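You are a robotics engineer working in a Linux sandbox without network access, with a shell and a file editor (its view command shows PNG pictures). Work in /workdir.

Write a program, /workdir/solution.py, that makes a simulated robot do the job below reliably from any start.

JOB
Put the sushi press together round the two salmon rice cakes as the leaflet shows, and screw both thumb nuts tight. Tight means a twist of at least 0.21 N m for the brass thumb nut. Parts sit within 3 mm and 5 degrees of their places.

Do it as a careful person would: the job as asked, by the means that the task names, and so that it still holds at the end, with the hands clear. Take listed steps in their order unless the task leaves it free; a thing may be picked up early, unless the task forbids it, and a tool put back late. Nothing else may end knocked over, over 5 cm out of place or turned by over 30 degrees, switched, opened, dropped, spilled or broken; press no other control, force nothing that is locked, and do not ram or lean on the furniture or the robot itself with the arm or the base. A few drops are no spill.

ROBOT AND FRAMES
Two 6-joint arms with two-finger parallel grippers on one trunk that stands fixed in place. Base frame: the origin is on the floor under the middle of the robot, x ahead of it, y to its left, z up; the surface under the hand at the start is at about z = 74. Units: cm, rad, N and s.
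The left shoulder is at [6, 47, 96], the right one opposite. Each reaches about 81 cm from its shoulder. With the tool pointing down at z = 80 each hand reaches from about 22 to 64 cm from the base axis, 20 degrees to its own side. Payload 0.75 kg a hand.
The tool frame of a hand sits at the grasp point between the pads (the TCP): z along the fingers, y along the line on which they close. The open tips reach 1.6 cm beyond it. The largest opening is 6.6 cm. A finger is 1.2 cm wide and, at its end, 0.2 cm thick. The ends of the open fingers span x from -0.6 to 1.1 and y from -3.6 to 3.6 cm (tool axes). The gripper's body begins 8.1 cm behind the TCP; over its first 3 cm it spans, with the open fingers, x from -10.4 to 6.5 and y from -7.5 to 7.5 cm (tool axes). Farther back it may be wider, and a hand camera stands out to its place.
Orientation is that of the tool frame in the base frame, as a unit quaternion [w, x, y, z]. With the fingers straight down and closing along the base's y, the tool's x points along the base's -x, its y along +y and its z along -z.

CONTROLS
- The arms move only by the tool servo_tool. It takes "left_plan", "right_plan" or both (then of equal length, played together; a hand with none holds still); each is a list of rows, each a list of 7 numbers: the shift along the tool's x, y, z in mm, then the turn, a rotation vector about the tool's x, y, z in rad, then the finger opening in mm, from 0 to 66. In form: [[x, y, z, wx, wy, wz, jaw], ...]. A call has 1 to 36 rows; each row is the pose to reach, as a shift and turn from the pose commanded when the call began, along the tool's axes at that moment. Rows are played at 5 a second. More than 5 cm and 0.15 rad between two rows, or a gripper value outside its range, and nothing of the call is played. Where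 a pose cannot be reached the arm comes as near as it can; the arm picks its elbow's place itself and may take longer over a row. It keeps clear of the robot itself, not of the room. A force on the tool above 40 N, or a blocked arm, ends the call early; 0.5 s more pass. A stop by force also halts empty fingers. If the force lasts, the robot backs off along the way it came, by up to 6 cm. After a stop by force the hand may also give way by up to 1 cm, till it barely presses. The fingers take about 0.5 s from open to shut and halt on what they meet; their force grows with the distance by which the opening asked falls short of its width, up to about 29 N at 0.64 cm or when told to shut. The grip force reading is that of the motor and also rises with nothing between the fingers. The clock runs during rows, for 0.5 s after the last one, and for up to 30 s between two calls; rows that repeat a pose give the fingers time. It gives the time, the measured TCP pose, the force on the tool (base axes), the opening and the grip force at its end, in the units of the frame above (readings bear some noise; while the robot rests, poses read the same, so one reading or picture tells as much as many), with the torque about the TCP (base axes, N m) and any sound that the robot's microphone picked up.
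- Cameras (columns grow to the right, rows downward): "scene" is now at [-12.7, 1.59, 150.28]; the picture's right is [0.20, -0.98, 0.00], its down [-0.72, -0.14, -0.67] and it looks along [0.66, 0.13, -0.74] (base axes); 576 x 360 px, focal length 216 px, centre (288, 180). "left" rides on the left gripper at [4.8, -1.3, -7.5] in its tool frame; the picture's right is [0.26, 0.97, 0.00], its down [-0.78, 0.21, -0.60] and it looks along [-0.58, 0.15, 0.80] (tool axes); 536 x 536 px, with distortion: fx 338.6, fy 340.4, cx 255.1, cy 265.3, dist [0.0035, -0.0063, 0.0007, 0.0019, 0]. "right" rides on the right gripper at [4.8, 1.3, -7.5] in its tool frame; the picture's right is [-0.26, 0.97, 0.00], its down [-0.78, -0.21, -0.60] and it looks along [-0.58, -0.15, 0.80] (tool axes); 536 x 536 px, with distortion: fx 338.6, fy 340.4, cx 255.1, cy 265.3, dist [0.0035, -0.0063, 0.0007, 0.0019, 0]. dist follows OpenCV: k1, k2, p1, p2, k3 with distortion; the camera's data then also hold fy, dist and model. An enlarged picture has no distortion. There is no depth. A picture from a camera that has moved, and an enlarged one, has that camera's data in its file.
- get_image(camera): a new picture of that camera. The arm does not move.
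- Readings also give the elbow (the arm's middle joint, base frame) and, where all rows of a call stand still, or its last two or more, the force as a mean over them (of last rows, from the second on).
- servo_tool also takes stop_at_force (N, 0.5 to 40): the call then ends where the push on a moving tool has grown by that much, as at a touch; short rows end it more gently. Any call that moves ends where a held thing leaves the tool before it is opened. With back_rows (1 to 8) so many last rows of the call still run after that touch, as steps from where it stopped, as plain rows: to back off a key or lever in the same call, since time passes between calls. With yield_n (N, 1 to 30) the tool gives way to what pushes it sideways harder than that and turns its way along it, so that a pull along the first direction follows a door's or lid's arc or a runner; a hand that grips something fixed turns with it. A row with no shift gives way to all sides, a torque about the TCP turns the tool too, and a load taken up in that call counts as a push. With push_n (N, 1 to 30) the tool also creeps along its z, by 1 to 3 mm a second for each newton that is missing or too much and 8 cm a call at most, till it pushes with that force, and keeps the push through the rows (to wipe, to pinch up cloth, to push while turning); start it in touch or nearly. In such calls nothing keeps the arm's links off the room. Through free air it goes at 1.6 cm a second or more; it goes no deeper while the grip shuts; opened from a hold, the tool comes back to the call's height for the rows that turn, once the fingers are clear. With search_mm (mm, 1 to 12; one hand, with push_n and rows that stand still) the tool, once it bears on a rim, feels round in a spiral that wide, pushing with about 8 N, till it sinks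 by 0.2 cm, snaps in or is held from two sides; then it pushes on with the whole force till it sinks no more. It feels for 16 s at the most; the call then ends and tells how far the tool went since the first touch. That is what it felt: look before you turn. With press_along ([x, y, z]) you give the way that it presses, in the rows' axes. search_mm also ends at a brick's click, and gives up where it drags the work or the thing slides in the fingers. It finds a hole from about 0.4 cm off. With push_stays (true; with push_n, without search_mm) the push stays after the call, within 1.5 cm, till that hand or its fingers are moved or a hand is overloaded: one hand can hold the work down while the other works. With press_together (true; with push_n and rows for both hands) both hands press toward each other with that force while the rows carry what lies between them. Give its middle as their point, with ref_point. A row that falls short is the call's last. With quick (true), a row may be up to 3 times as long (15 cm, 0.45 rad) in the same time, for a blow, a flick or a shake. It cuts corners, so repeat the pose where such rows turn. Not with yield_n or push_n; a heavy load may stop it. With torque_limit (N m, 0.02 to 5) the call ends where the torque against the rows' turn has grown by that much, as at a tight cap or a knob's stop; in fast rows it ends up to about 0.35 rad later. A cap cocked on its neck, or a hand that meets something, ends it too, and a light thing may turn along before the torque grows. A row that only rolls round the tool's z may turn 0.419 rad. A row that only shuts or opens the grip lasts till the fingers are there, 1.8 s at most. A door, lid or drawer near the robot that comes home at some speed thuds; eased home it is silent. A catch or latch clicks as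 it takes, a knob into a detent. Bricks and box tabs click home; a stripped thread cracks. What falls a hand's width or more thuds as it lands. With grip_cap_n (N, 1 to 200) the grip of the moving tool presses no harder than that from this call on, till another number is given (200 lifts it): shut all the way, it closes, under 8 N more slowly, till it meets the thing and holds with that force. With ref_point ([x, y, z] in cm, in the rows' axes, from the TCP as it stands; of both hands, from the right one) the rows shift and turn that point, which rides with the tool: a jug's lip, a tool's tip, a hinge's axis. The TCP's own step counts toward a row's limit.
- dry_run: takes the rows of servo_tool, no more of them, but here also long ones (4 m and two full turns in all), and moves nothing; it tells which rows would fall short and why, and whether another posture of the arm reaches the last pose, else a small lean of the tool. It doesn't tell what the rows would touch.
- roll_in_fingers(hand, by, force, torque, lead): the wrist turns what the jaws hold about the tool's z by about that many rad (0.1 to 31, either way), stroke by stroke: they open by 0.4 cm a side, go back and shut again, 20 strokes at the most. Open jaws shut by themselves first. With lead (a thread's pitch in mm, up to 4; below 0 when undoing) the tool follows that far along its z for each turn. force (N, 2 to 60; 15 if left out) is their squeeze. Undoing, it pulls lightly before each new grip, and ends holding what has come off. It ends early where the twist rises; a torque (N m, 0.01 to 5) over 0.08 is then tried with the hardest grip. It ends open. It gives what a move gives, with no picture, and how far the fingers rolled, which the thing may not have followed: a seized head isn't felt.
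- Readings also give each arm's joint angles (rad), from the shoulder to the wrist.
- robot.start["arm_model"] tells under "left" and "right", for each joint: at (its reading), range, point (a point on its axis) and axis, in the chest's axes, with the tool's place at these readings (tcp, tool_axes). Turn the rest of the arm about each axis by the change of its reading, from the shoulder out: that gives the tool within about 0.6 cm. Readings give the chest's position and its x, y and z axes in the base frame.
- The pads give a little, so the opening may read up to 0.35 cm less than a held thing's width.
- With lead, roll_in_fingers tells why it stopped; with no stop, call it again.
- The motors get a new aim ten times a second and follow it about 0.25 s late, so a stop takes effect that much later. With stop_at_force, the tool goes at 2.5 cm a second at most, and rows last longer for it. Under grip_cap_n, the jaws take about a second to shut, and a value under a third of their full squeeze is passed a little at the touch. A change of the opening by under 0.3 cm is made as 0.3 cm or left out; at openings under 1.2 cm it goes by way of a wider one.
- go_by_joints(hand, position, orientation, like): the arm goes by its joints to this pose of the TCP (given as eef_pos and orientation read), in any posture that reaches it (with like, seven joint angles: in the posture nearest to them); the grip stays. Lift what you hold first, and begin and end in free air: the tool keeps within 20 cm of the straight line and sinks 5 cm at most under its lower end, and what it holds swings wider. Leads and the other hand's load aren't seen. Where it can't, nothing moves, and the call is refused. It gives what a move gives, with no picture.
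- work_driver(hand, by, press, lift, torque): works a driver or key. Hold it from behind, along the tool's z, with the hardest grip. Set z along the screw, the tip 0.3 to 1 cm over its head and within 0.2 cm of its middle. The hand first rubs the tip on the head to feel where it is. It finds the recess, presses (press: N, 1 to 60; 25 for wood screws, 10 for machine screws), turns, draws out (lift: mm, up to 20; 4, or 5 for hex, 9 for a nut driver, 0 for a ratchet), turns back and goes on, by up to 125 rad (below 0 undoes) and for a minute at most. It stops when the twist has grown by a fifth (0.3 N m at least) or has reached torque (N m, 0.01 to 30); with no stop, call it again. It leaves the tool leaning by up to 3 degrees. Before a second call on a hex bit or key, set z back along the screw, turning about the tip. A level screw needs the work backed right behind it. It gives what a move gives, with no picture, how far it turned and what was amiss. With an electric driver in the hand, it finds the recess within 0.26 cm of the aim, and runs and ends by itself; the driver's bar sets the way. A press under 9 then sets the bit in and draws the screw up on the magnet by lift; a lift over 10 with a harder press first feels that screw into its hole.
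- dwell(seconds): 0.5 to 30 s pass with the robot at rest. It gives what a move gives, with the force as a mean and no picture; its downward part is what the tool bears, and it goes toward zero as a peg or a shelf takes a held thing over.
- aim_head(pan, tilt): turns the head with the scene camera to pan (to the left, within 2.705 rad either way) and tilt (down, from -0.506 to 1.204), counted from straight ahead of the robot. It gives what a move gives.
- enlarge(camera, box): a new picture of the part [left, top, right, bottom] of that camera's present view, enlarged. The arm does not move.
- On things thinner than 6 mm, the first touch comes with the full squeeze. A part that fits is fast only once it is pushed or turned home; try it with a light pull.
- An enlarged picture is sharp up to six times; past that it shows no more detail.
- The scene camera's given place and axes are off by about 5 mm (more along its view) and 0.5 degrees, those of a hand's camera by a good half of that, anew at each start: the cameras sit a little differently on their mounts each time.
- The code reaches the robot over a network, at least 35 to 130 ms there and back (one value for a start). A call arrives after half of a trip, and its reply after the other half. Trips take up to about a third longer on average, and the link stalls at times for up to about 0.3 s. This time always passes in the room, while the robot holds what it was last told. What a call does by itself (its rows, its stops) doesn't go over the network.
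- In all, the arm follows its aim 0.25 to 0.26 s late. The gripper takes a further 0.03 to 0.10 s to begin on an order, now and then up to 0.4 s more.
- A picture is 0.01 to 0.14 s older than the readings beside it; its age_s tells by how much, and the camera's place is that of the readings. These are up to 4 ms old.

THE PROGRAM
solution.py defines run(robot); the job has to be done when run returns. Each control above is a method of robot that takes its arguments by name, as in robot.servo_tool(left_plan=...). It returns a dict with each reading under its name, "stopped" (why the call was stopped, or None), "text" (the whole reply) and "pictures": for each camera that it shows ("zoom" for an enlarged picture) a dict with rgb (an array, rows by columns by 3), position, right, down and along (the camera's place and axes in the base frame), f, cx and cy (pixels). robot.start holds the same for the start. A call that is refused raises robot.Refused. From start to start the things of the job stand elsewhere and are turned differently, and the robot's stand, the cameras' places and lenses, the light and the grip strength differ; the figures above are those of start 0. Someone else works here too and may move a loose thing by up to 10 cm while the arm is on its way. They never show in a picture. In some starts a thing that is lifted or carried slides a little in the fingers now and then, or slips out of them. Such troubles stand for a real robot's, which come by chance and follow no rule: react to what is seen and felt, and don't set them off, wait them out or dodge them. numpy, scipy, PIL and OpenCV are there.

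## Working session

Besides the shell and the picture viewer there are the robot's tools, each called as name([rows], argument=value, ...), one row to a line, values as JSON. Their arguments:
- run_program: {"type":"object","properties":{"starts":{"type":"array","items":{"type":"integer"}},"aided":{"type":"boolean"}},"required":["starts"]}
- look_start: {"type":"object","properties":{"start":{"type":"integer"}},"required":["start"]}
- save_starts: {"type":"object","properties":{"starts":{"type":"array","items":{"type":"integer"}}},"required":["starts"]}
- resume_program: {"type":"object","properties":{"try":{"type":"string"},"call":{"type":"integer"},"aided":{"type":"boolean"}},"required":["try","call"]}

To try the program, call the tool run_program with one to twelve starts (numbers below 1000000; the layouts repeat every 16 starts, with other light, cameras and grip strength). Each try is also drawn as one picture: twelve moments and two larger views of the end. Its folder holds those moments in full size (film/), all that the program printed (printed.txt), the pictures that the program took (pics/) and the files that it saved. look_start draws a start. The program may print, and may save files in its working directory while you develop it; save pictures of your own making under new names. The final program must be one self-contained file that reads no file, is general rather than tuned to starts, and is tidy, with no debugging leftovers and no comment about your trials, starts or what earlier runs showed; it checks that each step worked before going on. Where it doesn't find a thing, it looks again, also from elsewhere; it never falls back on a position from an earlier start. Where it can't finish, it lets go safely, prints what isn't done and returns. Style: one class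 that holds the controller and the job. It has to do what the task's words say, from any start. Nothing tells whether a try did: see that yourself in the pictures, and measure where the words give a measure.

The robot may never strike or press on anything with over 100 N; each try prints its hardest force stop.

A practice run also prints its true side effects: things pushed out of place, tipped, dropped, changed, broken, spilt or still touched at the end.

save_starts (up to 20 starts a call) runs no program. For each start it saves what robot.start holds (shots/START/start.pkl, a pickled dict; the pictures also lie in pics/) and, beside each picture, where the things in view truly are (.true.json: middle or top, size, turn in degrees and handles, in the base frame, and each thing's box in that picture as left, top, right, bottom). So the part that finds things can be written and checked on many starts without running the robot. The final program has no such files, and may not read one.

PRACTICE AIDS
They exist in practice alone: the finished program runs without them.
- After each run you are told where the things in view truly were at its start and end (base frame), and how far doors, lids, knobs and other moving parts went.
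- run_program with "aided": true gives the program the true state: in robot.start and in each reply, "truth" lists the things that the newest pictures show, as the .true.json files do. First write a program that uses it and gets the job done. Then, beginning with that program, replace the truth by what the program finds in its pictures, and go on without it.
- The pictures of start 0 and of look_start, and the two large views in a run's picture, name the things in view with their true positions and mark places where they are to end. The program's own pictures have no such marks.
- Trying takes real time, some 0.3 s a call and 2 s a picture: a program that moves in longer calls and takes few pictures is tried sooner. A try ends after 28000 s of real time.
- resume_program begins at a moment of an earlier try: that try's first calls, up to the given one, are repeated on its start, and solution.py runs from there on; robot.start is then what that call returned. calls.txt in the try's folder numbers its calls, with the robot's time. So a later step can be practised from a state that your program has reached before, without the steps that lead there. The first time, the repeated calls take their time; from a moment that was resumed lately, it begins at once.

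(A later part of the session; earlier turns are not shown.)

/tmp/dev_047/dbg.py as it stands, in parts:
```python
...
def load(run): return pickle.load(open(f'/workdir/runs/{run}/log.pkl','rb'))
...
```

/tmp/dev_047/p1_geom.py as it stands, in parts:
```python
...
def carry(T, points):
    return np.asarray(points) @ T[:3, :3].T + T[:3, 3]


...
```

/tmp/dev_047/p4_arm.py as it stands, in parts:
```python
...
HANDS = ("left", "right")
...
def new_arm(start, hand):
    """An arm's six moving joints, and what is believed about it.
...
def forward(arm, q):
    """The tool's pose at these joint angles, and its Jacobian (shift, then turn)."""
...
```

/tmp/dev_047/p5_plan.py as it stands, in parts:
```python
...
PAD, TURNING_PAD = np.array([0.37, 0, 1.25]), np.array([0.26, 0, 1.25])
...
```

run_program(starts=[650,651,652,653,654,655,656,657,658,659,660,661], aided=false)

```text
start 650: the program ran to its end; ended at 1513 s after 1093 calls; force stops 0; side effects: none; picture: runs/047_start650/film.png
truly, at the start (base frame, cm): sushi press base middle [57.2, 4.4, 80.3], turned -94.0 degrees; long slotted board middle [43.6, 36.6, 76.4], turned -99.0 degrees; salmon rice cake middle [37.1, -17.1, 76.4], turned -68.0 degrees; pressing block middle [51.5, -16.6, 75.8], turned -66.0 degrees; long slotted board middle [49.9, 35.0, 76.4], turned -92.0 degrees; salmon rice cake middle [39.5, -24.7, 76.4], turned -75.0 degrees; pressing block middle [57.9, -26.4, 75.8], turned -70.0 degrees; short slotted board middle [63.4, 37.2, 76.1], turned -6.0 degrees; short slotted board middle [61.4, 22.5, 76.1], turned 16.0 degrees; short slotted board middle [58.8, 31.0, 76.1], turned -6.0 degrees; clamp bar middle [40.2, 7.4, 74.8], turned -66.0 degrees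; brass thumb nut middle [64.5, -15.8, 74.8], turned 89.0 degrees; brass thumb nut middle [71.3, -21.2, 74.8], turned 73.0 degrees; blue oblong platter middle [38.3, -20.9, 74.4], turned -72.0 degrees
truly, at the end (base frame, cm): sushi press base middle [32.8, 3.8, 80.3], turned -91.0 degrees; long slotted board middle [35.9, 3.8, 78.2], turned -91.0 degrees; pressing block middle [32.6, 0.6, 81.4], turned -1.0 degrees; long slotted board middle [29.5, 3.9, 78.2], turned -91.0 degrees; pressing block middle [32.7, 7.0, 81.4], turned -1.0 degrees; short slotted board middle [32.8, 10.2, 78.5], turned -1.0 degrees; short slotted board middle [32.6, -2.5, 78.5], turned -1.0 degrees; short slotted board middle [32.7, 3.8, 78.5], turned -1.0 degrees; clamp bar middle [32.7, 3.8, 84.0], turned -91.0 degrees; brass thumb nut middle [32.9, 15.0, 85.7], turned 155.0 degrees; brass thumb nut middle [32.6, -7.4, 85.7], turned 70.0 degrees; blue oblong platter middle [38.3, -20.9, 74.4], turned -72.0 degrees
The press is together, and both nuts are tight.

start 651: the program ran to its end; ended at 1534 s after 1084 calls; force stops 0; side effects: none; picture: runs/047_start651/film.png
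truly, at the start (base frame, cm): sushi press base middle [57.3, 4.3, 80.3], turned -85.0 degrees; long slotted board middle [43.6, 31.8, 76.4], turned -73.0 degrees; salmon rice cake middle [44.7, -20.9, 76.4], turned -108.0 degrees; pressing block middle [54.3, -16.7, 75.8], turned -99.0 degrees; long slotted board middle [52.0, 34.5, 76.4], turned -93.0 degrees; salmon rice cake middle [41.7, -28.4, 76.4], turned -115.0 degrees; pressing block middle [55.5, -28.4, 75.8], turned -110.0 degrees; short slotted board middle [61.4, 43.2, 76.1], turned 5.0 degrees; short slotted board middle [60.6, 33.8, 76.1], turned -28.0 degrees; short slotted board middle [61.0, 26.7, 76.1], turned 14.0 degrees; clamp bar middle [44.0, 8.6, 74.8], turned -103.0 degrees; brass thumb nut middle [64.4, -17.0, 74.8], turned 86.0 degrees; brass thumb nut middle [71.3, -26.1, 74.8], turned 91.0 degrees; blue oblong platter middle [43.2, -24.6, 74.4], turned -112.0 degrees
truly, at the end (base frame, cm): sushi press base middle [32.7, 1.0, 80.3], turned -91.0 degrees; long slotted board middle [29.4, 1.1, 78.2], turned -91.0 degrees; pressing block middle [32.6, 4.2, 81.4], turned -91.0 degrees; long slotted board middle [35.8, 1.0, 78.2], turned -91.0 degrees; pressing block middle [32.5, -2.2, 81.4], turned -90.0 degrees; short slotted board middle [32.6, 1.0, 78.5], turned -1.0 degrees; short slotted board middle [32.7, 7.4, 78.5], turned -1.0 degrees; short slotted board middle [32.5, -5.4, 78.5], turned -1.0 degrees; clamp bar middle [32.6, 1.0, 84.0], turned -91.0 degrees; brass thumb nut middle [32.8, 12.2, 85.7], turned 95.0 degrees; brass thumb nut middle [32.5, -10.2, 85.7], turned 172.0 degrees; blue oblong platter middle [43.2, -24.6, 74.4], turned -112.0 degrees
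The press is together, and both nuts are tight.

start 652: the program ran to its end; ended at 1475 s after 1076 calls; force stops 0; side effects: none; picture: runs/047_start652/film.png
truly, at the start (base frame, cm): sushi press base middle [55.1, 7.8, 80.3], turned -101.0 degrees; long slotted board middle [44.8, 37.5, 76.4], turned -82.0 degrees; salmon rice cake middle [39.1, -15.6, 76.4], turned -102.0 degrees; pressing block middle [53.1, -12.8, 75.8], turned -94.0 degrees; long slotted board middle [52.1, 36.7, 76.4], turned -89.0 degrees; salmon rice cake middle [36.9, -23.3, 76.4], turned -109.0 degrees; pressing block middle [56.7, -24.1, 75.8], turned -82.0 degrees; short slotted board middle [61.7, 40.7, 76.1], turned 16.0 degrees; short slotted board middle [66.3, 33.9, 76.1], turned 15.0 degrees; short slotted board middle [60.8, 27.4, 76.1], turned 10.0 degrees; clamp bar middle [40.5, 5.3, 74.8], turned -99.0 degrees; brass thumb nut middle [66.6, -15.0, 74.8], turned 64.0 degrees; brass thumb nut middle [65.3, -27.3, 74.8], turned 79.0 degrees; blue oblong platter middle [38.0, -19.5, 74.4], turned -106.0 degrees
truly, at the end (base frame, cm): sushi press base middle [33.4, 4.3, 80.3], turned -81.0 degrees; long slotted board middle [30.3, 3.8, 78.2], turned -81.0 degrees; pressing block middle [32.9, 7.5, 81.4], turned -81.0 degrees; long slotted board middle [36.6, 4.8, 78.2], turned -81.0 degrees; pressing block middle [33.9, 1.1, 81.4], turned -81.0 degrees; short slotted board middle [33.4, 4.3, 78.5], turned 9.0 degrees; short slotted board middle [34.4, -2.0, 78.5], turned 9.0 degrees; short slotted board middle [32.4, 10.6, 78.5], turned 9.0 degrees; clamp bar middle [33.4, 4.2, 84.0], turned -81.0 degrees; brass thumb nut middle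 [35.1, -6.8, 85.7], turned 15.0 degrees; brass thumb nut middle [31.7, 15.3, 85.7], turned 116.0 degrees; blue oblong platter middle [38.0, -19.5, 74.4], turned -106.0 degrees
The press is together, and both nuts are tight.

start 653: the program ran to its end; ended at 1701 s after 1137 calls; force stops 0; side effects: none; picture: runs/047_start653/film.png
truly, at the start (base frame, cm): sushi press base middle [58.1, 6.6, 80.3], turned -104.0 degrees; long slotted board middle [33.9, 25.6, 76.4], turned -94.0 degrees; salmon rice cake middle [40.5, -19.4, 76.4], turned -89.0 degrees; pressing block middle [53.0, -16.8, 75.8], turned -82.0 degrees; long slotted board middle [48.0, 32.0, 76.4], turned -65.0 degrees; salmon rice cake middle [40.1, -27.4, 76.4], turned -96.0 degrees; pressing block middle [54.7, -27.5, 75.8], turned -61.0 degrees; short slotted board middle [53.1, 42.9, 76.1], turned -1.0 degrees; short slotted board middle [62.7, 33.8, 76.1], turned 21.0 degrees; short slotted board middle [62.9, 28.0, 76.1], turned 9.0 degrees; clamp bar middle [39.8, 6.4, 74.8], turned -92.0 degrees; brass thumb nut middle [64.3, -14.2, 74.8], turned 120.0 degrees; brass thumb nut middle [62.8, -24.8, 74.8], turned 67.0 degrees; blue oblong platter middle [40.3, -23.4, 74.4], turned -93.0 degrees; leaflet middle [80.1, -5.0, 87.3], turned -85.0 degrees
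truly, at the end (base frame, cm): sushi press base middle [34.1, 5.0, 80.3], turned -104.0 degrees; long slotted board middle [37.2, 4.2, 78.2], turned -104.0 degrees; pressing block middle [34.8, 8.1, 81.4], turned -105.0 degrees; long slotted board middle [31.0, 5.8, 78.2], turned -104.0 degrees; pressing block middle [33.3, 1.9, 81.4], turned -15.0 degrees; short slotted board middle [34.1, 5.0, 78.5], turned -15.0 degrees; short slotted board middle [35.6, 11.2, 78.5], turned -15.0 degrees; short slotted board middle [32.5, -1.2, 78.5], turned -15.0 degrees; clamp bar middle [34.0, 5.0, 84.0], turned -104.0 degrees; brass thumb nut middle [31.3, -5.9, 85.7], turned 155.0 degrees; brass thumb nut middle [36.9, 15.8, 85.7], turned 18.0 degrees; blue oblong platter middle [40.3, -23.4, 74.4], turned -93.0 degrees
Trouble: the bar is not where it was.
Trouble: the grip on the nut failed.
The press is together, and both nuts are tight.

start 654: the program ran to its end; ended at 1678 s after 1134 calls; force stops 0; side effects: none; picture: runs/047_start654/film.png
truly, at the start (base frame, cm): sushi press base middle [57.4, 5.4, 80.3], turned -101.0 degrees; long slotted board middle [31.2, 23.6, 76.4], turned -122.0 degrees; salmon rice cake middle [43.3, -21.0, 76.4], turned -68.0 degrees; pressing block middle [55.0, -17.1, 75.8], turned -89.0 degrees; long slotted board middle [48.5, 30.0, 76.4], turned -76.0 degrees; salmon rice cake middle [45.8, -28.6, 76.4], turned -75.0 degrees; pressing block middle [56.6, -24.6, 75.8], turned -86.0 degrees; short slotted board middle [51.5, 42.9, 76.1], turned -13.0 degrees; short slotted board middle [58.2, 30.8, 76.1], turned 6.0 degrees; short slotted board middle [59.6, 23.1, 76.1], turned 10.0 degrees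; clamp bar middle [39.1, 1.3, 74.8], turned -105.0 degrees; brass thumb nut middle [63.3, -17.7, 74.8], turned 122.0 degrees; brass thumb nut middle [64.0, -25.6, 74.8], turned 103.0 degrees; blue oblong platter middle [44.5, -24.8, 74.4], turned -72.0 degrees; leaflet middle [79.4, 16.2, 87.3], turned -91.0 degrees
truly, at the end (base frame, cm): sushi press base middle [32.2, -0.5, 80.3], turned -91.0 degrees; long slotted board middle [35.4, -0.5, 78.2], turned -91.0 degrees; pressing block middle [32.2, 2.7, 81.4], turned -91.0 degrees; long slotted board middle [29.0, -0.4, 78.2], turned -91.0 degrees; pressing block middle [32.1, -3.6, 81.4], turned -91.0 degrees; short slotted board middle [32.2, -0.5, 78.5], turned -2.0 degrees; short slotted board middle [32.3, 5.9, 78.5], turned -1.0 degrees; short slotted board middle [32.0, -6.9, 78.5], turned -2.0 degrees; clamp bar middle [32.1, -0.5, 84.0], turned -91.0 degrees; brass thumb nut middle [32.5, 10.7, 85.7], turned 148.0 degrees; brass thumb nut middle [31.9, -11.7, 85.7], turned 97.0 degrees; blue oblong platter middle [44.5, -24.8, 74.4], turned -72.0 degrees
The press is together, and both nuts are tight.

start 655: the program ran to its end; ended at 1516 s after 1090 calls; force stops 0; side effects: none; picture: runs/047_start655/film.png
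truly, at the start (base frame, cm): sushi press base middle [58.2, 4.6, 80.3], turned -103.0 degrees; long slotted board middle [32.0, 27.6, 76.4], turned -61.0 degrees; salmon rice cake middle [45.6, -19.9, 76.4], turned -86.0 degrees; pressing block middle [55.3, -15.4, 75.8], turned -83.0 degrees; long slotted board middle [48.2, 31.3, 76.4], turned -113.0 degrees; salmon rice cake middle [45.6, -27.9, 76.4], turned -93.0 degrees; pressing block middle [54.2, -24.5, 75.8], turned -90.0 degrees; short slotted board middle [60.8, 39.0, 76.1], turned -2.0 degrees; short slotted board middle [67.0, 23.6, 76.1], turned 1.0 degrees; short slotted board middle [59.2, 28.6, 76.1], turned 1.0 degrees; clamp bar middle [43.0, 0.2, 74.8], turned -100.0 degrees; brass thumb nut middle [62.5, -13.6, 74.8], turned 119.0 degrees; brass thumb nut middle [62.4, -21.7, 74.8], turned 81.0 degrees; blue oblong platter middle [45.6, -23.9, 74.4], turned -90.0 degrees
truly, at the end (base frame, cm): sushi press base middle [33.2, 0.9, 80.3], turned -93.0 degrees; long slotted board middle [29.9, 1.0, 78.2], turned -93.0 degrees; pressing block middle [33.3, 4.1, 81.4], turned -2.0 degrees; long slotted board middle [36.3, 0.8, 78.2], turned 87.0 degrees; pressing block middle [32.9, -2.2, 81.4], turned -3.0 degrees; short slotted board middle [33.1, 0.9, 78.5], turned -3.0 degrees; short slotted board middle [32.8, -5.5, 78.5], turned -2.0 degrees; short slotted board middle [33.4, 7.3, 78.5], turned -2.0 degrees; clamp bar middle [33.0, 0.8, 84.0], turned -93.0 degrees; brass thumb nut middle [33.7, 12.1, 85.7], turned -174.0 degrees; brass thumb nut middle [32.6, -10.3, 85.7], turned 20.0 degrees; blue oblong platter middle [45.6, -23.9, 74.4], turned -90.0 degrees
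The press is together, and both nuts are tight.

start 656: the program ran to its end; ended at 1596 s after 1123 calls; force stops 0; side effects: none; picture: runs/047_start656/film.png
truly, at the start (base frame, cm): sushi press base middle [56.8, 3.0, 80.3], turned -90.0 degrees; long slotted board middle [41.0, 29.4, 76.4], turned -117.0 degrees; salmon rice cake middle [42.7, -20.0, 76.4], turned -61.0 degrees; pressing block middle [55.6, -15.0, 75.8], turned -94.0 degrees; long slotted board middle [51.6, 31.5, 76.4], turned -92.0 degrees; salmon rice cake middle [46.1, -27.3, 76.4], turned -68.0 degrees; pressing block middle [55.6, -26.6, 75.8], turned -86.0 degrees; short slotted board middle [66.2, 41.6, 76.1], turned 10.0 degrees; short slotted board middle [60.9, 33.8, 76.1], turned 13.0 degrees; short slotted board middle [60.8, 28.1, 76.1], turned -3.0 degrees; clamp bar middle [42.5, 5.4, 74.8], turned -104.0 degrees; brass thumb nut middle [62.1, -17.7, 74.8], turned 89.0 degrees; brass thumb nut middle [64.9, -24.7, 74.8], turned 55.0 degrees; blue oblong platter middle [44.4, -23.7, 74.4], turned -65.0 degrees
truly, at the end (base frame, cm): sushi press base middle [32.5, 2.2, 80.3], turned -89.0 degrees; long slotted board middle [35.6, 2.2, 78.2], turned 90.0 degrees; pressing block middle [32.3, 5.4, 81.4], turned -90.0 degrees; long slotted board middle [29.2, 2.2, 78.2], turned -90.0 degrees; pressing block middle [32.4, -1.0, 81.4], turned 1.0 degrees; short slotted board middle [32.5, -4.2, 78.5], turned 1.0 degrees; short slotted board middle [32.4, 2.2, 78.5], turned 0.0 degrees; short slotted board middle [32.4, 8.6, 78.5], turned 0.0 degrees; clamp bar middle [32.4, 2.2, 84.0], turned -90.0 degrees; brass thumb nut middle [32.4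, 13.4, 85.7], turned 70.0 degrees; brass thumb nut middle [32.6, -9.0, 85.7], turned 50.0 degrees; blue oblong platter middle [44.4, -23.7, 74.4], turned -65.0 degrees
Trouble: the bar is not where it was.
The press is together, and both nuts are tight.

start 657: the program ran to its end; ended at 1619 s after 1110 calls; force stops 0; side effects: none; picture: runs/047_start657/film.png
truly, at the start (base frame, cm): sushi press base middle [58.4, 5.4, 80.3], turned -86.0 degrees; long slotted board middle [35.8, 29.8, 76.4], turned -53.0 degrees; salmon rice cake middle [41.2, -14.0, 76.4], turned -84.0 degrees; pressing block middle [54.6, -14.6, 75.8], turned -97.0 degrees; long slotted board middle [46.6, 31.5, 76.4], turned -73.0 degrees; salmon rice cake middle [41.5, -22.0, 76.4], turned -91.0 degrees; pressing block middle [55.5, -25.1, 75.8], turned -72.0 degrees; short slotted board middle [57.9, 40.9, 76.1], turned -25.0 degrees; short slotted board middle [58.2, 33.6, 76.1], turned 4.0 degrees; short slotted board middle [57.2, 29.3, 76.1], turned 3.0 degrees; clamp bar middle [42.1, 4.7, 74.8], turned -68.0 degrees; brass thumb nut middle [65.8, -16.2, 74.8], turned 96.0 degrees; brass thumb nut middle [70.0, -26.0, 74.8], turned 69.0 degrees; blue oblong platter middle [41.3, -18.0, 74.4], turned -88.0 degrees
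truly, at the end (base frame, cm): sushi press base middle [34.2, 5.2, 80.3], turned -79.0 degrees; long slotted board middle [31.1, 4.5, 78.2], turned -79.0 degrees; pressing block middle [33.7, 8.3, 81.4], turned -79.0 degrees; long slotted board middle [37.3, 5.7, 78.2], turned -79.0 degrees; pressing block middle [34.7, 2.0, 81.4], turned -79.0 degrees; short slotted board middle [34.2, 5.2, 78.5], turned 11.0 degrees; short slotted board middle [33.0, 11.5, 78.5], turned 11.0 degrees; short slotted board middle [35.4, -1.1, 78.5], turned 11.0 degrees; clamp bar middle [34.2, 5.2, 84.0], turned -79.0 degrees; brass thumb nut middle [32.1, 16.2, 85.7], turned 15.0 degrees; brass thumb nut middle [36.3, -5.8, 85.7], turned 171.0 degrees
The press is together, and both nuts are tight.

start 658: the program ran to its end; ended at 1543 s after 1088 calls; force stops 0; side effects: none; picture: runs/047_start658/film.png
truly, at the start (base frame, cm): sushi press base middle [57.8, 5.5, 80.3], turned -77.0 degrees; long slotted board middle [44.5, 28.2, 76.4], turned -88.0 degrees; salmon rice cake middle [42.2, -16.6, 76.4], turned -104.0 degrees; pressing block middle [55.0, -13.8, 75.8], turned -94.0 degrees; long slotted board middle [49.2, 33.3, 76.4], turned -88.0 degrees; salmon rice cake middle [39.8, -24.2, 76.4], turned -111.0 degrees; pressing block middle [55.9, -24.4, 75.8], turned -93.0 degrees; short slotted board middle [64.6, 41.6, 76.1], turned -5.0 degrees; short slotted board middle [63.9, 36.5, 76.1], turned 2.0 degrees; short slotted board middle [65.6, 23.0, 76.1], turned -2.0 degrees; clamp bar middle [42.4, 3.4, 74.8], turned -99.0 degrees; brass thumb nut middle [62.9, -16.2, 74.8], turned 104.0 degrees; brass thumb nut middle [62.6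, -27.4, 74.8], turned 107.0 degrees; blue oblong platter middle [41.0, -20.4, 74.4], turned -108.0 degrees
truly, at the end (base frame, cm): sushi press base middle [32.2, 2.6, 80.3], turned -91.0 degrees; long slotted board middle [29.0, 2.7, 78.2], turned -91.0 degrees; salmon rice cake middle [32.2, 5.9, 78.0], turned 179.0 degrees; pressing block middle [32.3, 5.8, 81.4], turned -91.0 degrees; long slotted board middle [35.4, 2.5, 78.2], turned -91.0 degrees; pressing block middle [32.1, -0.6, 81.4], turned -92.0 degrees; short slotted board middle [32.2, 2.6, 78.5], turned -1.0 degrees; short slotted board middle [32.3, 9.0, 78.5], turned -1.0 degrees; short slotted board middle [32.0, -3.8, 78.5], turned -2.0 degrees; clamp bar middle [32.1, 2.6, 84.0], turned -91.0 degrees; brass thumb nut middle [32.4, 13.8, 85.7], turned 106.0 degrees; brass thumb nut middle [32.0, -8.6, 85.7], turned -179.0 degrees; blue oblong platter middle [41.0, -20.4, 74.4], turned -108.0 degrees
Trouble: stopped in row 5 (right hand): the held thing left the tool; the commanded pose is now the measured one.
The press is together, and both nuts are tight.

start 659: the program ran to its end; ended at 1566 s after 1100 calls; force stops 0; side effects: none; picture: runs/047_start659/film.png
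truly, at the start (base frame, cm): sushi press base middle [57.3, 5.1, 80.3], turned -90.0 degrees; long slotted board middle [39.6, 26.5, 76.4], turned -83.0 degrees; salmon rice cake middle [38.2, -19.2, 76.4], turned -56.0 degrees; pressing block middle [55.0, -15.8, 75.8], turned -74.0 degrees; long slotted board middle [48.7, 34.1, 76.4], turned -108.0 degrees; salmon rice cake middle [42.1, -26.2, 76.4], turned -63.0 degrees; pressing block middle [54.6, -28.1, 75.8], turned -68.0 degrees; short slotted board middle [64.4, 42.3, 76.1], turned 20.0 degrees; short slotted board middle [67.4, 31.2, 76.1], turned 6.0 degrees; short slotted board middle [54.1, 21.4, 76.1], turned 5.0 degrees; clamp bar middle [43.6, 2.1, 74.8], turned -71.0 degrees; brass thumb nut middle [62.9, -17.9, 74.8], turned 113.0 degrees; brass thumb nut middle [64.4, -23.2, 74.8], turned 85.0 degrees; blue oblong platter middle [40.2, -22.7, 74.4], turned -60.0 degrees
truly, at the end (base frame, cm): sushi press base middle [32.9, 2.1, 80.3], turned -92.0 degrees; long slotted board middle [29.7, 2.2, 78.2], turned -92.0 degrees; pressing block middle [32.9, 5.3, 81.4], turned -2.0 degrees; long slotted board middle [36.1, 1.9, 78.2], turned 88.0 degrees; pressing block middle [32.7, -1.2, 81.4], turned -2.0 degrees; short slotted board middle [33.0, 8.4, 78.5], turned -2.0 degrees; short slotted board middle [32.6, -4.3, 78.5], turned -2.0 degrees; short slotted board middle [32.8, 2.0, 78.5], turned -2.0 degrees; clamp bar middle [32.8, 2.1, 84.0], turned -92.0 degrees; brass thumb nut middle [33.2, 13.3, 85.7], turned -161.0 degrees; brass thumb nut middle [32.6, -9.1, 85.7], turned 51.0 degrees; blue oblong platter middle [40.2, -22.7, 74.4], turned -60.0 degrees
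Trouble: the block is not where it was.
The press is together, and both nuts are tight.

start 660: the program ran to its end; ended at 1570 s after 1140 calls; force stops 0; side effects: none; picture: runs/047_start660/film.png
truly, at the start (base frame, cm): sushi press base middle [56.0, 5.7, 80.3], turned -74.0 degrees; long slotted board middle [43.8, 34.4, 76.4], turned -78.0 degrees; salmon rice cake middle [46.5, -18.9, 76.4], turned -82.0 degrees; pressing block middle [55.9, -14.7, 75.8], turned -104.0 degrees; long slotted board middle [50.6, 31.2, 76.4], turned -86.0 degrees; salmon rice cake middle [47.1, -26.9, 76.4], turned -89.0 degrees; pressing block middle [57.9, -27.0, 75.8], turned -115.0 degrees; short slotted board middle [61.7, 38.1, 76.1], turned -15.0 degrees; short slotted board middle [65.1, 31.9, 76.1], turned 19.0 degrees; short slotted board middle [61.3, 24.6, 76.1], turned 14.0 degrees; clamp bar middle [40.2, 8.6, 74.8], turned -81.0 degrees; brass thumb nut middle [64.4, -13.8, 74.8], turned 68.0 degrees; brass thumb nut middle [64.6, -22.3, 74.8], turned 76.0 degrees; blue oblong platter middle [46.8, -22.9, 74.4], turned -86.0 degrees
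truly, at the end (base frame, cm): sushi press base middle [32.2, 1.6, 80.3], turned -91.0 degrees; long slotted board middle [29.0, 1.6, 78.2], turned -91.0 degrees; pressing block middle [32.2, 4.8, 81.4], turned -91.0 degrees; long slotted board middle [35.4, 1.5, 78.2], turned -91.0 degrees; pressing block middle [32.1, -1.7, 81.4], turned -91.0 degrees; short slotted board middle [32.2, 1.6, 78.5], turned -1.0 degrees; short slotted board middle [32.1, -4.9, 78.5], turned -1.0 degrees; short slotted board middle [32.3, 8.0, 78.5], turned -1.0 degrees; clamp bar middle [32.1, 1.6, 84.0], turned -91.0 degrees; brass thumb nut middle [32.1, -9.6, 85.7], turned 95.0 degrees; brass thumb nut middle [32.3, 12.8, 85.7], turned 95.0 degrees; blue oblong platter middle [46.8, -22.9, 74.4], turned -86.0 degrees
Trouble: the bar is not where it was.
The press is together, and both nuts are tight.

start 661: the program ran to its end; ended at 1470 s after 1056 calls; force stops 0; side effects: none; picture: runs/047_start661/film.png
truly, at the start (base frame, cm): sushi press base middle [55.8, 4.6, 80.3], turned -85.0 degrees; long slotted board middle [37.1, 33.7, 76.4], turned -102.0 degrees; salmon rice cake middle [43.7, -21.3, 76.4], turned -72.0 degrees; pressing block middle [56.2, -14.3, 75.8], turned -82.0 degrees; long slotted board middle [48.7, 32.0, 76.4], turned -102.0 degrees; salmon rice cake middle [45.6, -29.1, 76.4], turned -79.0 degrees; pressing block middle [58.0, -28.1, 75.8], turned -97.0 degrees; short slotted board middle [63.5, 42.0, 76.1], turned 34.0 degrees; short slotted board middle [69.3, 34.2, 76.1], turned 5.0 degrees; short slotted board middle [60.0, 24.1, 76.1], turned 30.0 degrees; clamp bar middle [39.9, 8.9, 74.8], turned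 -75.0 degrees; brass thumb nut middle [62.3, -15.9, 74.8], turned 101.0 degrees; brass thumb nut middle [67.6, -23.1, 74.8], turned 63.0 degrees; blue oblong platter middle [44.6, -25.2, 74.4], turned -76.0 degrees
truly, at the end (base frame, cm): sushi press base middle [32.9, 1.7, 80.3], turned -92.0 degrees; long slotted board middle [29.6, 1.8, 78.2], turned -92.0 degrees; pressing block middle [32.9, 4.9, 81.4], turned -92.0 degrees; long slotted board middle [36.0, 1.6, 78.2], turned -91.0 degrees; pressing block middle [32.8, -1.5, 81.4], turned -92.0 degrees; short slotted board middle [32.8, 1.7, 78.5], turned -2.0 degrees; short slotted board middle [32.7, -4.7, 78.5], turned -2.0 degrees; short slotted board middle [33.0, 8.1, 78.5], turned -2.0 degrees; clamp bar middle [32.8, 1.7, 84.0], turned -91.0 degrees; brass thumb nut middle [33.2, 12.9, 85.7], turned 156.0 degrees; brass thumb nut middle [32.6, -9.5, 85.7], turned 151.0 degrees; blue oblong platter middle [44.6, -25.2, 74.4], turned -76.0 degrees
The press is together, and both nuts are tight.
```

```bash
cd /workdir; ls runs/047_start658; cat dev/t_final.py | head -30; grep -c . runs/047_start653/calls.txt; ls runs/047_start653/pics | wc -l; cat runs/047_start658/printed.txt | cut -c1-200 | head
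```

```text
calls.txt
film
film.png
pics
printed.txt
solution.py
"""true offsets of the parts from their seats, last time each was listed together with the base:  t_final.py 028"""
import sys,glob,pickle,numpy as np
from p5_plan import *
NAMES={'sushi press base':'base','long slotted board':'long board','short slotted board':'short board','salmon rice cake':'cake','pressing block':'block','clamp bar':'bar','brass thumb nut':'nut'}
np.set_printoptions(linewidth=200,precision=2,suppress=True)
for d in sorted(glob.glob(f'/workdir/runs/{sys.argv[1]}*')):
    hist={}
    for n in sorted(int(f.split('/')[-1][:-4]) for f in glob.glob(d+'/snap/[0-9]*.pkl')):
        tr=pickle.load(open(f'{d}/snap/{n}.pkl','rb'))[2]
        b=[t for t in tr or [] if t['name']=='sushi press base']
        if not b: continue
        b=b[0]; yb=np.radians(b['yaw'])
        for t in tr:
            nm=NAMES.get(t['name'])
            if nm in (None,'base'): continue
            p=turn(-Z*yb)@(np.array(t['centre'])-b['centre'])+[0,0,6.3]
            for i,s in enumerate(SEATS):
                if s.name!=nm: continue
                home=carry(s.local,MODELS[nm].middle)-Z*THREAD_LENGTH*(nm=='nut')
                if length((p-home)[:2])<1 and abs((p-home)[2])<0.35:
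                    sym=MODELS[nm].symmetry
                    hist.setdefault(i,[]).append(np.r_[p-home,np.degrees(wrap(np.radians(t['yaw'])-yb-yaw_of(s.local),sym)) if sym else 0,t['tilt']])
    out=[]
    for i,s in enumerate(SEATS):
        if i in hist:
            v=np.median(hist[i][-5:],axis=0); out.append(f'{s.name[:2]} {length(v[:2])*10:.1f}/{v[2]*10:.0f}/{abs(v[3]):.0f}/{v[4]:.0f}')
    print(d.split('_')[-1],' '.join(out))
1137
798
Trouble: stopped in row 5 (right hand): the held thing left the tool; the commanded pose is now the measured one.
The press is together, and both nuts are tight.
```

View /workdir/runs/047_start658/film.png

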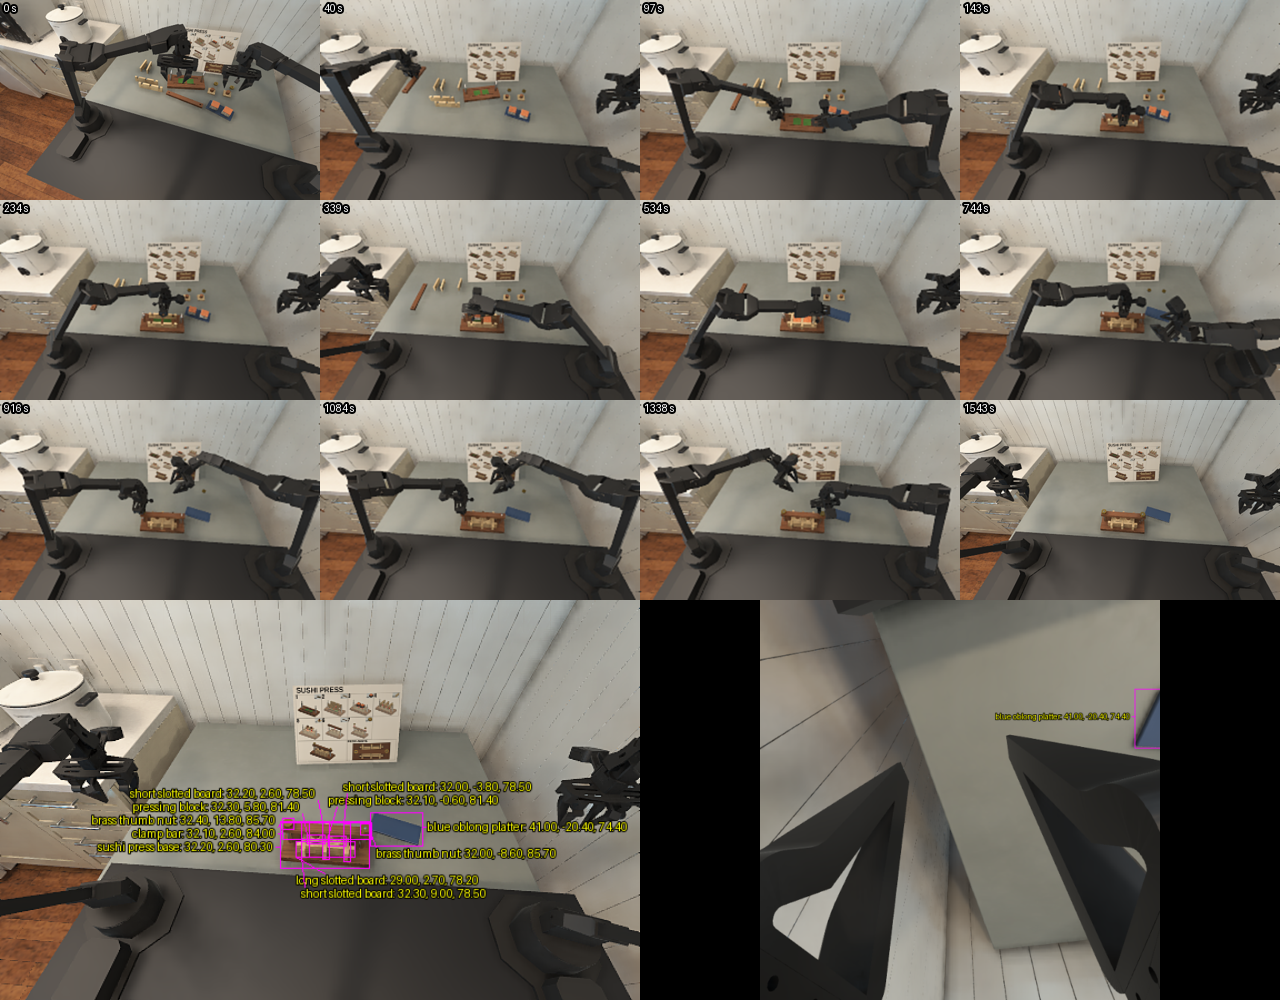

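View /workdir/runs/047_start653/film.png

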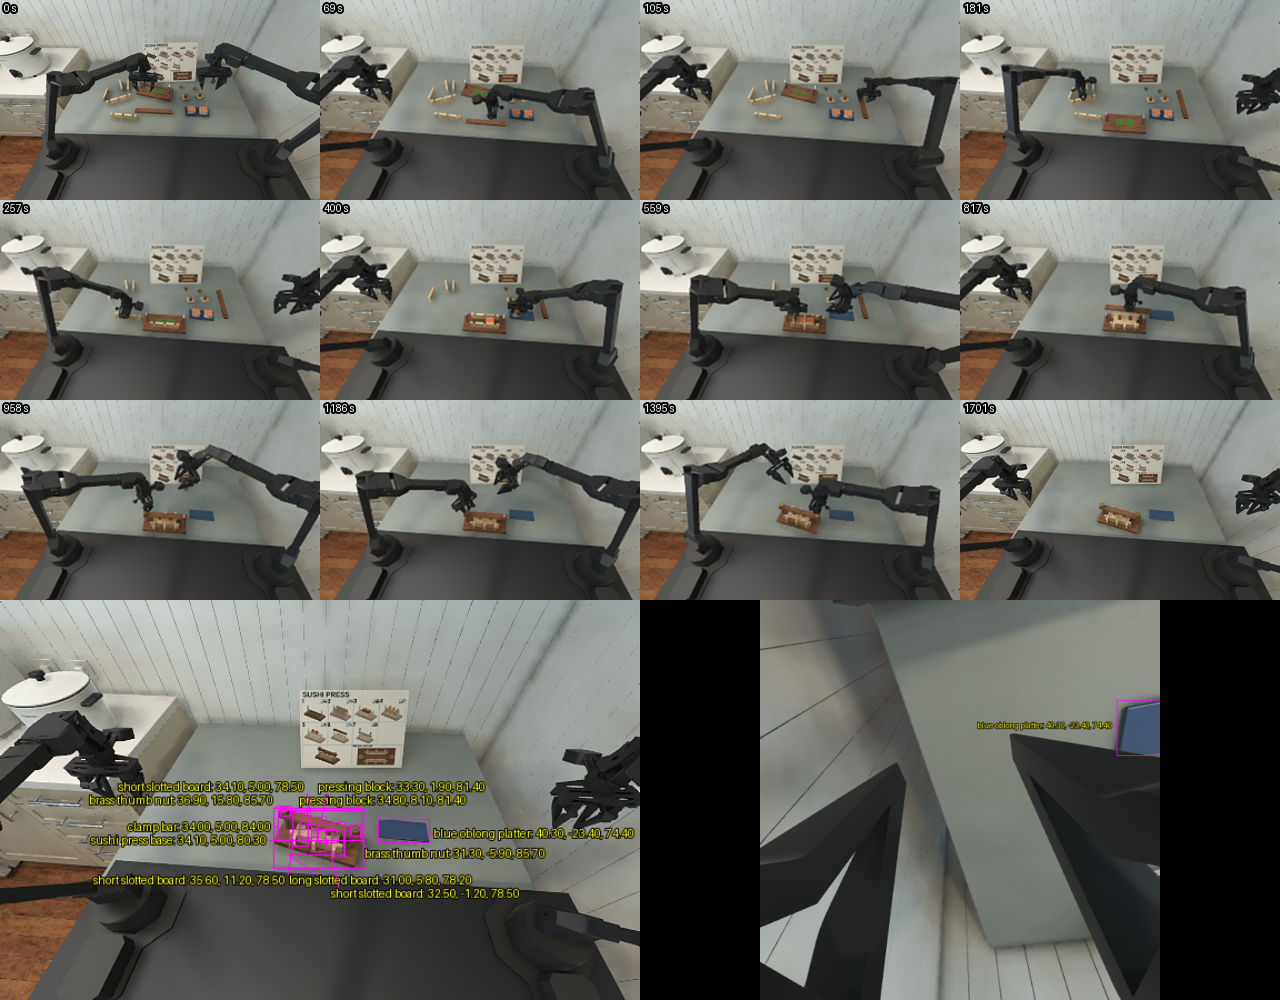

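```bash
cd /workdir/runs/047_start653; awk '$2>1130 && $2<1400' calls.txt | awk '{printf "%s:%s:%s ", $1,$2,substr($4,1,3)}'; echo; ls pics | sed -n '1,4p;600,604p'; ls film
```

```text
813:1133.8:ser 814:1135.0:ser 815:1136.6:ser 816:1144.5:ser 817:1145.5:ser 818:1145.7:get 819:1145.8:enl 820:1146.0:enl 821:1147.3:ser 822:1148.1:ser 823:1149.0:ser 824:1151.8:ser 825:1153.2:ser 826:1161.1:ser 827:1162.2:ser 828:1163.8:ser 829:1171.7:ser 830:1172.9:ser 831:1173.0:get 832:1173.2:enl 833:1173.4:enl 834:1174.4:ser 835:1175.3:ser 836:1176.1:ser 837:1177.1:ser 838:1179.7:ser 839:1181.1:ser 840:1182.6:ser 841:1184.4:ser 842:1186.3:ser 843:1188.1:ser 844:1189.8:ser 845:1191.7:ser 846:1193.5:ser 847:1195.1:ser 848:1197.0:ser 849:1198.8:ser 850:1200.6:ser 851:1202.5:ser 852:1204.3:ser 853:1206.2:ser 854:1208.0:ser 855:1209.9:ser 856:1211.7:ser 857:1213.5:ser 858:1215.4:ser 859:1217.3:ser 860:1218.9:ser 861:1226.8:ser 862:1228.7:ser 863:1228.8:get 864:1229.0:enl 865:1229.2:enl 866:1231.0:ser 867:1231.8:ser 868:1232.7:ser 869:1233.5:ser 870:1234.4:ser 871:1235.2:ser 872:1236.1:ser 873:1239.9:ser 874:1241.3:ser 875:1242.8:ser 876:1244.2:ser 877:1245.9:ser 878:1251.8:ser 879:1252.7:go_ 880:1254.1:ser 881:1256.2:ser 882:1257.8:ser 883:1265.3:ser 884:1266.2:go_ 885:1266.3:enl 886:1266.5:enl 887:1266.7:enl 888:1266.8:enl 889:1275.5:ser 890:1277.2:ser 891:1283.2:ser 892:1283.3:get 893:1283.5:enl 894:1283.8:enl 895:1286.0:ser 896:1286.1:get 897:1286.3:enl 898:1286.5:enl 899:1287.6:ser 900:1290.1:ser 901:1291.5:ser 902:1293.0:ser 903:1294.8:ser 904:1296.8:ser 905:1298.4:ser 906:1300.1:ser 907:1301.7:ser 908:1303.4:ser 909:1309.3:ser 910:1310.2:go_ 911:1316.1:ser 912:1317.0:go_ 913:1317.1:enl 914:1317.2:enl 915:1317.4:enl 916:1317.6:enl 917:1324.5:ser 918:1324.6:get 919:1326.2:ser 920:1326.3:get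 921:1328.0:ser 922:1329.7:ser 923:1330.5:ser 924:1332.2:ser 925:1333.6:ser 926:1333.8:get 927:1333.9:enl 928:1335.3:ser 929:1338.2:ser 930:1338.3:get 931:1338.5:enl 932:1339.4:ser 933:1340.3:ser 934:1341.1:ser 935:1342.0:ser 936:1342.9:ser 937:1343.8:ser 938:1344.6:ser 939:1345.5:ser 940:1346.3:ser 941:1347.2:ser 942:1349.6:ser 943:1350.7:ser 944:1351.8:ser 945:1353.0:ser 946:1354.2:ser 947:1360.1:ser 948:1361.0:go_ 949:1361.2:enl 950:1361.4:enl 951:1361.5:enl 952:1361.7:enl 953:1367.3:ser 954:1367.4:get 955:1369.0:ser 956:1369.1:get 957:1371.1:ser 958:1372.7:ser 959:1373.6:ser 960:1374.4:ser 961:1376.1:ser 962:1377.5:ser 963:1377.7:get 964:1377.9:enl 965:1379.2:ser 966:1385.9:ser 967:1392.7:ser 968:1392.9:get 969:1393.1:enl 970:1393.3:enl 971:1394.7:ser 972:1395.5:ser 973:1396.3:ser 974:1396.5:get 975:1396.7:enl 976:1396.9:enl 977:1398.0:ser 978:1398.9:ser 979:1399.7:ser 
000_left.json
000_left.png
000_right.json
000_right.png
656_zoom.png
662_right.json
662_right.png
663_zoom.json
663_zoom.png
00_0s.png
01_69s.png
02_105s.png
03_181s.png
04_257s.png
05_400s.png
06_559s.png
07_817s.png
08_958s.png
09_1186s.png
10_1395s.png
11_1701s.png
```

```bash
cd /workdir/runs/047_start653; ls pics/*.png | awk -F'[/_]' '$2>=818 && $2<=900' | tr '\n' ' '; ls pics/*.png | tail -3; cat /workdir/dev/mont.py
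```

```text
pics/825_left.png pics/826_zoom.png pics/827_zoom.png pics/835_left.png pics/836_zoom.png pics/837_zoom.png pics/848_left.png pics/849_zoom.png pics/850_zoom.png pics/860_left.png pics/861_zoom.png pics/862_zoom.png pics/872_left.png pics/873_zoom.png pics/874_zoom.png pics/885_left.png pics/886_zoom.png pics/887_zoom.png pics/984_zoom.png
pics/987_right.png
pics/988_zoom.png
import sys,glob
from PIL import Image, ImageDraw
def mont(fs,out='/tmp/m.png',cols=3,scale=1.0):
    ims=[Image.open(f).convert('RGB') if isinstance(f,str) else Image.fromarray(f) for f in fs]
    if scale!=1: ims=[i.resize((int(i.width*scale),int(i.height*scale)),Image.LANCZOS) for i in ims]
    w=max(i.width for i in ims); h=max(i.height for i in ims)
    W=Image.new('RGB',(w*min(cols,len(ims)),h*((len(ims)+cols-1)//cols)))
    for k,i in enumerate(ims):
        if isinstance(fs[k],str): ImageDraw.Draw(i).text((3,3),fs[k].split('/')[-1],fill=(255,255,0))
        W.paste(i,((k%cols)*w,(k//cols)*h))
    W.save(out)
if __name__=='__main__':
    mont(sys.argv[3:],cols=int(sys.argv[1]),scale=float(sys.argv[2]))
```

```bash
cd /workdir/runs/047_start653; cat pics/662_right.json | head -c 500; echo; ls pics/*.png | awk -F'[/_]' '{print $2+0, $0}' | sort -n | awk '$1>=940 && $1<=1060 {printf "%s ", $2}' | sed 's#pics/##g; s#.png##g'; echo; ls pics/*.png | awk -F'[/_]' '{print $2+0, $0}' | sort -n | tail -1
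```

```text
{"position": [29.68, -4.61, 97.47], "right": [-0.9598, 0.2679, 0.0833], "down": [0.2368, 0.6145, 0.7525], "along": [0.1504, 0.7421, -0.6533], "f": 338.6, "cx": 255.1, "cy": 265.3, "fy": 340.4, "dist": [0.0035, -0.0063, 0.0007, 0.0019, 0], "model": "radial", "age_s": 0.045}
941_zoom 942_zoom 943_zoom 944_zoom 948_left 949_zoom 950_zoom 952_left 953_zoom 954_zoom 969_zoom 970_zoom 971_zoom 972_zoom 975_right 977_right 983_right 984_zoom 987_right 988_zoom 1006_zoom 1007_zoom 1008_zoom 1009_zoom 1011_right 1013_right 1020_right 1021_zoom 1025_right 1026_zoom 1027_zoom 1032_right 1033_zoom 1034_zoom 1040_right 1041_zoom 1042_zoom 1049_right 1050_zoom 1051_zoom 1056_zoom 1057_zoom 1058_zoom 1059_zoom 
1198 pics/1198_zoom.png
```

```bash
cd /workdir/runs/047_start653/pics; F=$(ls *.png | awk -F_ '$1>=885 && $1<=925' | sort -n); echo $F; python3 /workdir/dev/mont.py 3 0.75 $F 948_left.png 949_zoom.png 950_zoom.png; python3 -c "
from PIL import Image; print(Image.open('/tmp/m.png').size)"
```

```text
885_left.png 886_zoom.png 887_zoom.png 918_left.png 919_zoom.png 920_zoom.png
(1296, 1206)
```

View /tmp/m.png

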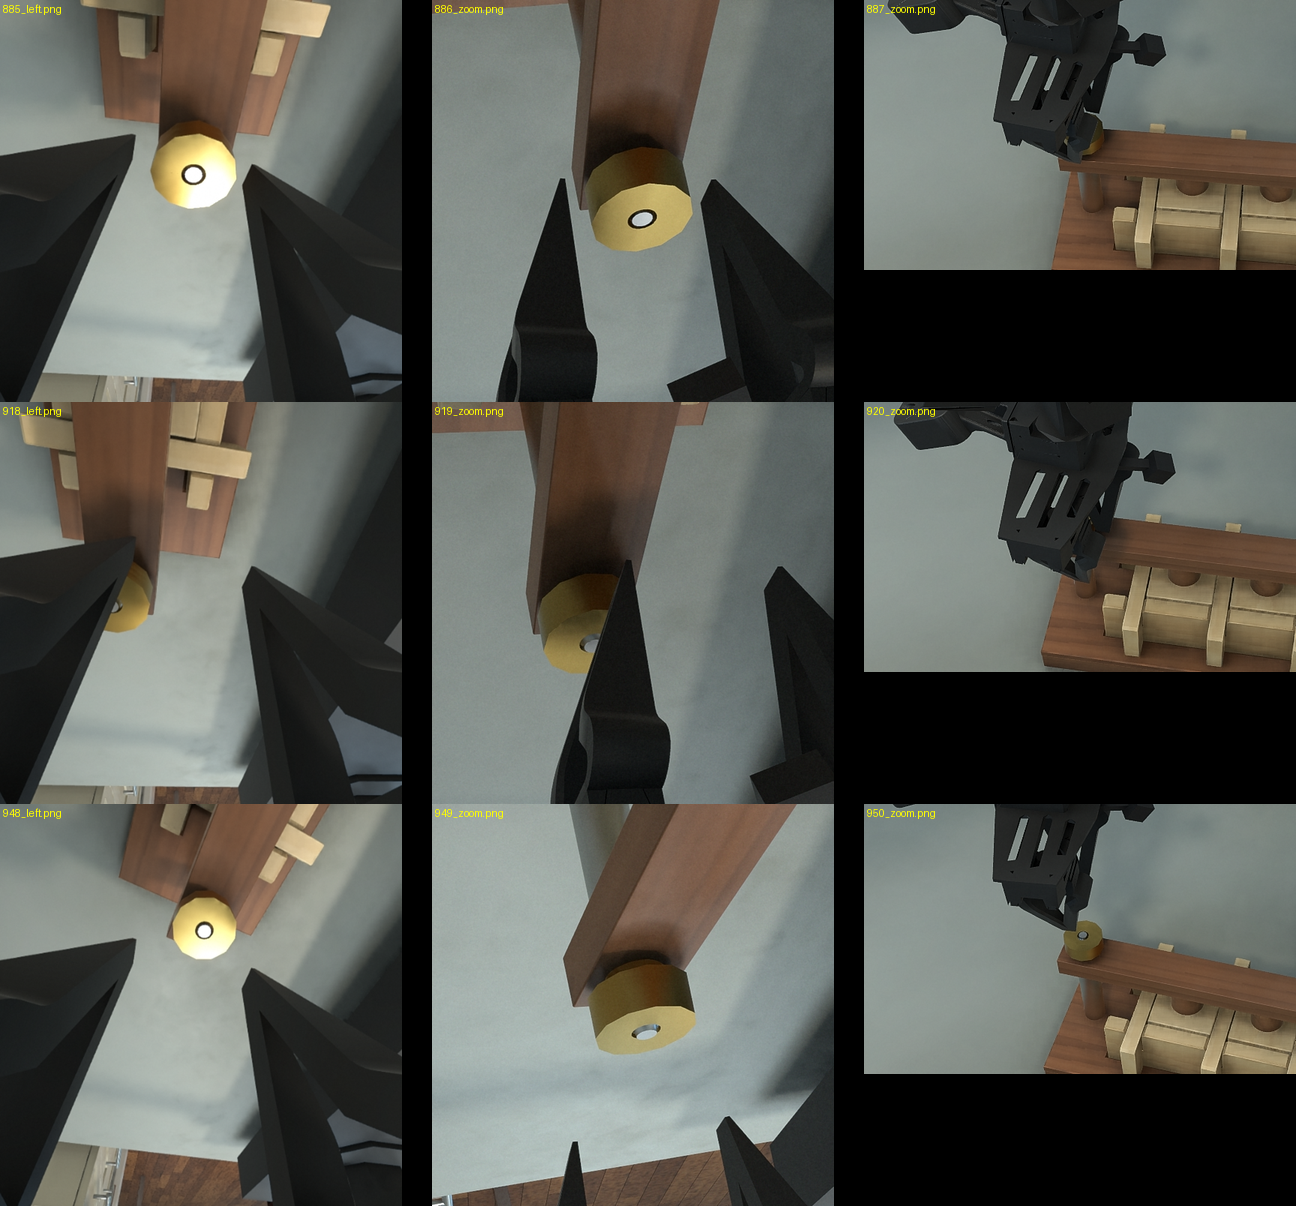

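```bash
cd /workdir; cat > dev/t_twist.py <<'E'
import sys,glob,pickle,os
from p6_job import *
np.set_printoptions(linewidth=200,precision=1,suppress=True)
rows=[]
for run in sorted(sum((glob.glob(f'/workdir/runs/{r}*') for r in sys.argv[1:]),[])):
    st=pickle.load(open(run+'/start.pkl','rb')); steps=pickle.load(open(run+'/steps.pkl','rb'))
    for h in HANDS:
        arm=new_arm(st,h); S=[s for s in steps if s[1]==h]; i=0
        slow=lambda s: s[3] and s[2]>=4
        while i<len(S):
            if not slow(S[i]): i+=1; continue
            k=i
            while k<len(S) and slow(S[k]): k+=1
            T=[forward(arm,s[6])[0] for s in S[i-1:k]]; P=np.array([carry(t,TURNING_PAD) for t in T]); D=10*(P-P[0])
            tilt=[np.degrees(np.arccos(np.clip(t[:3,2]@T[0][:3,2],-1,1))) for t in T]
            rows.append((np.abs(D).max(),os.path.basename(run),h[0],k-i,D[-1],np.abs(D).max(axis=0),max(tilt)))
            i=k
rows.sort(key=lambda r:-r[0]); print(len(rows),'strokes; largest drift mm pct',np.percentile([r[0] for r in rows],[50,75,90,99]),'steps',np.percentile([r[3] for r in rows],[10,50,90]))
for r in rows[:16]: print(r[1],r[2],r[3],r[4],r[5],round(r[6],1))
E
dev/py dev/t_twist.py 044 045 046
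```

```text
113 strokes; largest drift mm pct [1.9 2.6 3.5 5.1] steps [ 2.  6. 19.]
046_start643 l 19 [ 5.6 -0.9 -1.1] [5.6 2.  1.3] 1.5
044_start617 r 1 [-5.2  1.7  1.1] [5.2 1.7 1.1] 0.1
044_start614 l 10 [-3.5  0.1  1.4] [4.4 2.6 1.6] 1.6
045_start624 r 1 [-4.3 -0.2  0.2] [4.3 0.2 0.2] 0.5
046_start632 l 20 [ 2.6 -0.2 -1.1] [2.8 4.1 1.2] 1.0
046_start641 r 5 [ 2.3 -3.8 -1.2] [2.7 3.8 1.2] 0.3
044_start600 l 7 [ 3.8 -0.5 -0.5] [3.8 0.7 0.6] 0.5
044_start600 l 5 [-3.6  2.  -2.9] [3.6 2.  2.9] 0.2
044_start620 l 20 [ 3.5 -0.6 -1.7] [3.6 0.9 1.7] 1.1
044_start618 l 4 [0.8 3.5 0.5] [1.  3.5 0.5] 0.3
044_start615 l 19 [ 3.4 -1.1 -2. ] [3.5 1.2 2. ] 0.4
046_start647 r 19 [-0.9  3.5 -0.2] [3.4 3.5 0.7] 1.2
045_start621 r 3 [-3.5  0.5  0.9] [3.5 0.5 0.9] 0.2
046_start646 l 2 [-0.   3.5 -0.8] [0.8 3.5 0.8] 0.6
045_start625 l 19 [ 3.4  0.4 -0.8] [3.4 1.5 0.9] 1.2
045_start626 l 20 [ 3.4  0.3 -0.5] [3.4 2.5 1.1] 1.1
```

```bash
cd /workdir/runs/047_start653/pics; for f in 848 860 872 885 918; do python3 -c "
import json;d=json.load(open('${f}_left.json'));print($f,d['position'],d['along'])"; done
```

```text
848 [31.63, 7.34, 95.46] [-0.0147, 0.5611, -0.8276]
860 [31.81, 7.08, 94.86] [-0.0401, 0.5759, -0.8165]
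872 [31.97, 7.21, 95.13] [-0.0331, 0.5648, -0.8246]
885 [31.99, 7.31, 95.13] [-0.033, 0.5736, -0.8185]
918 [30.41, 6.52, 95.45] [-0.0365, 0.5593, -0.8281]
```

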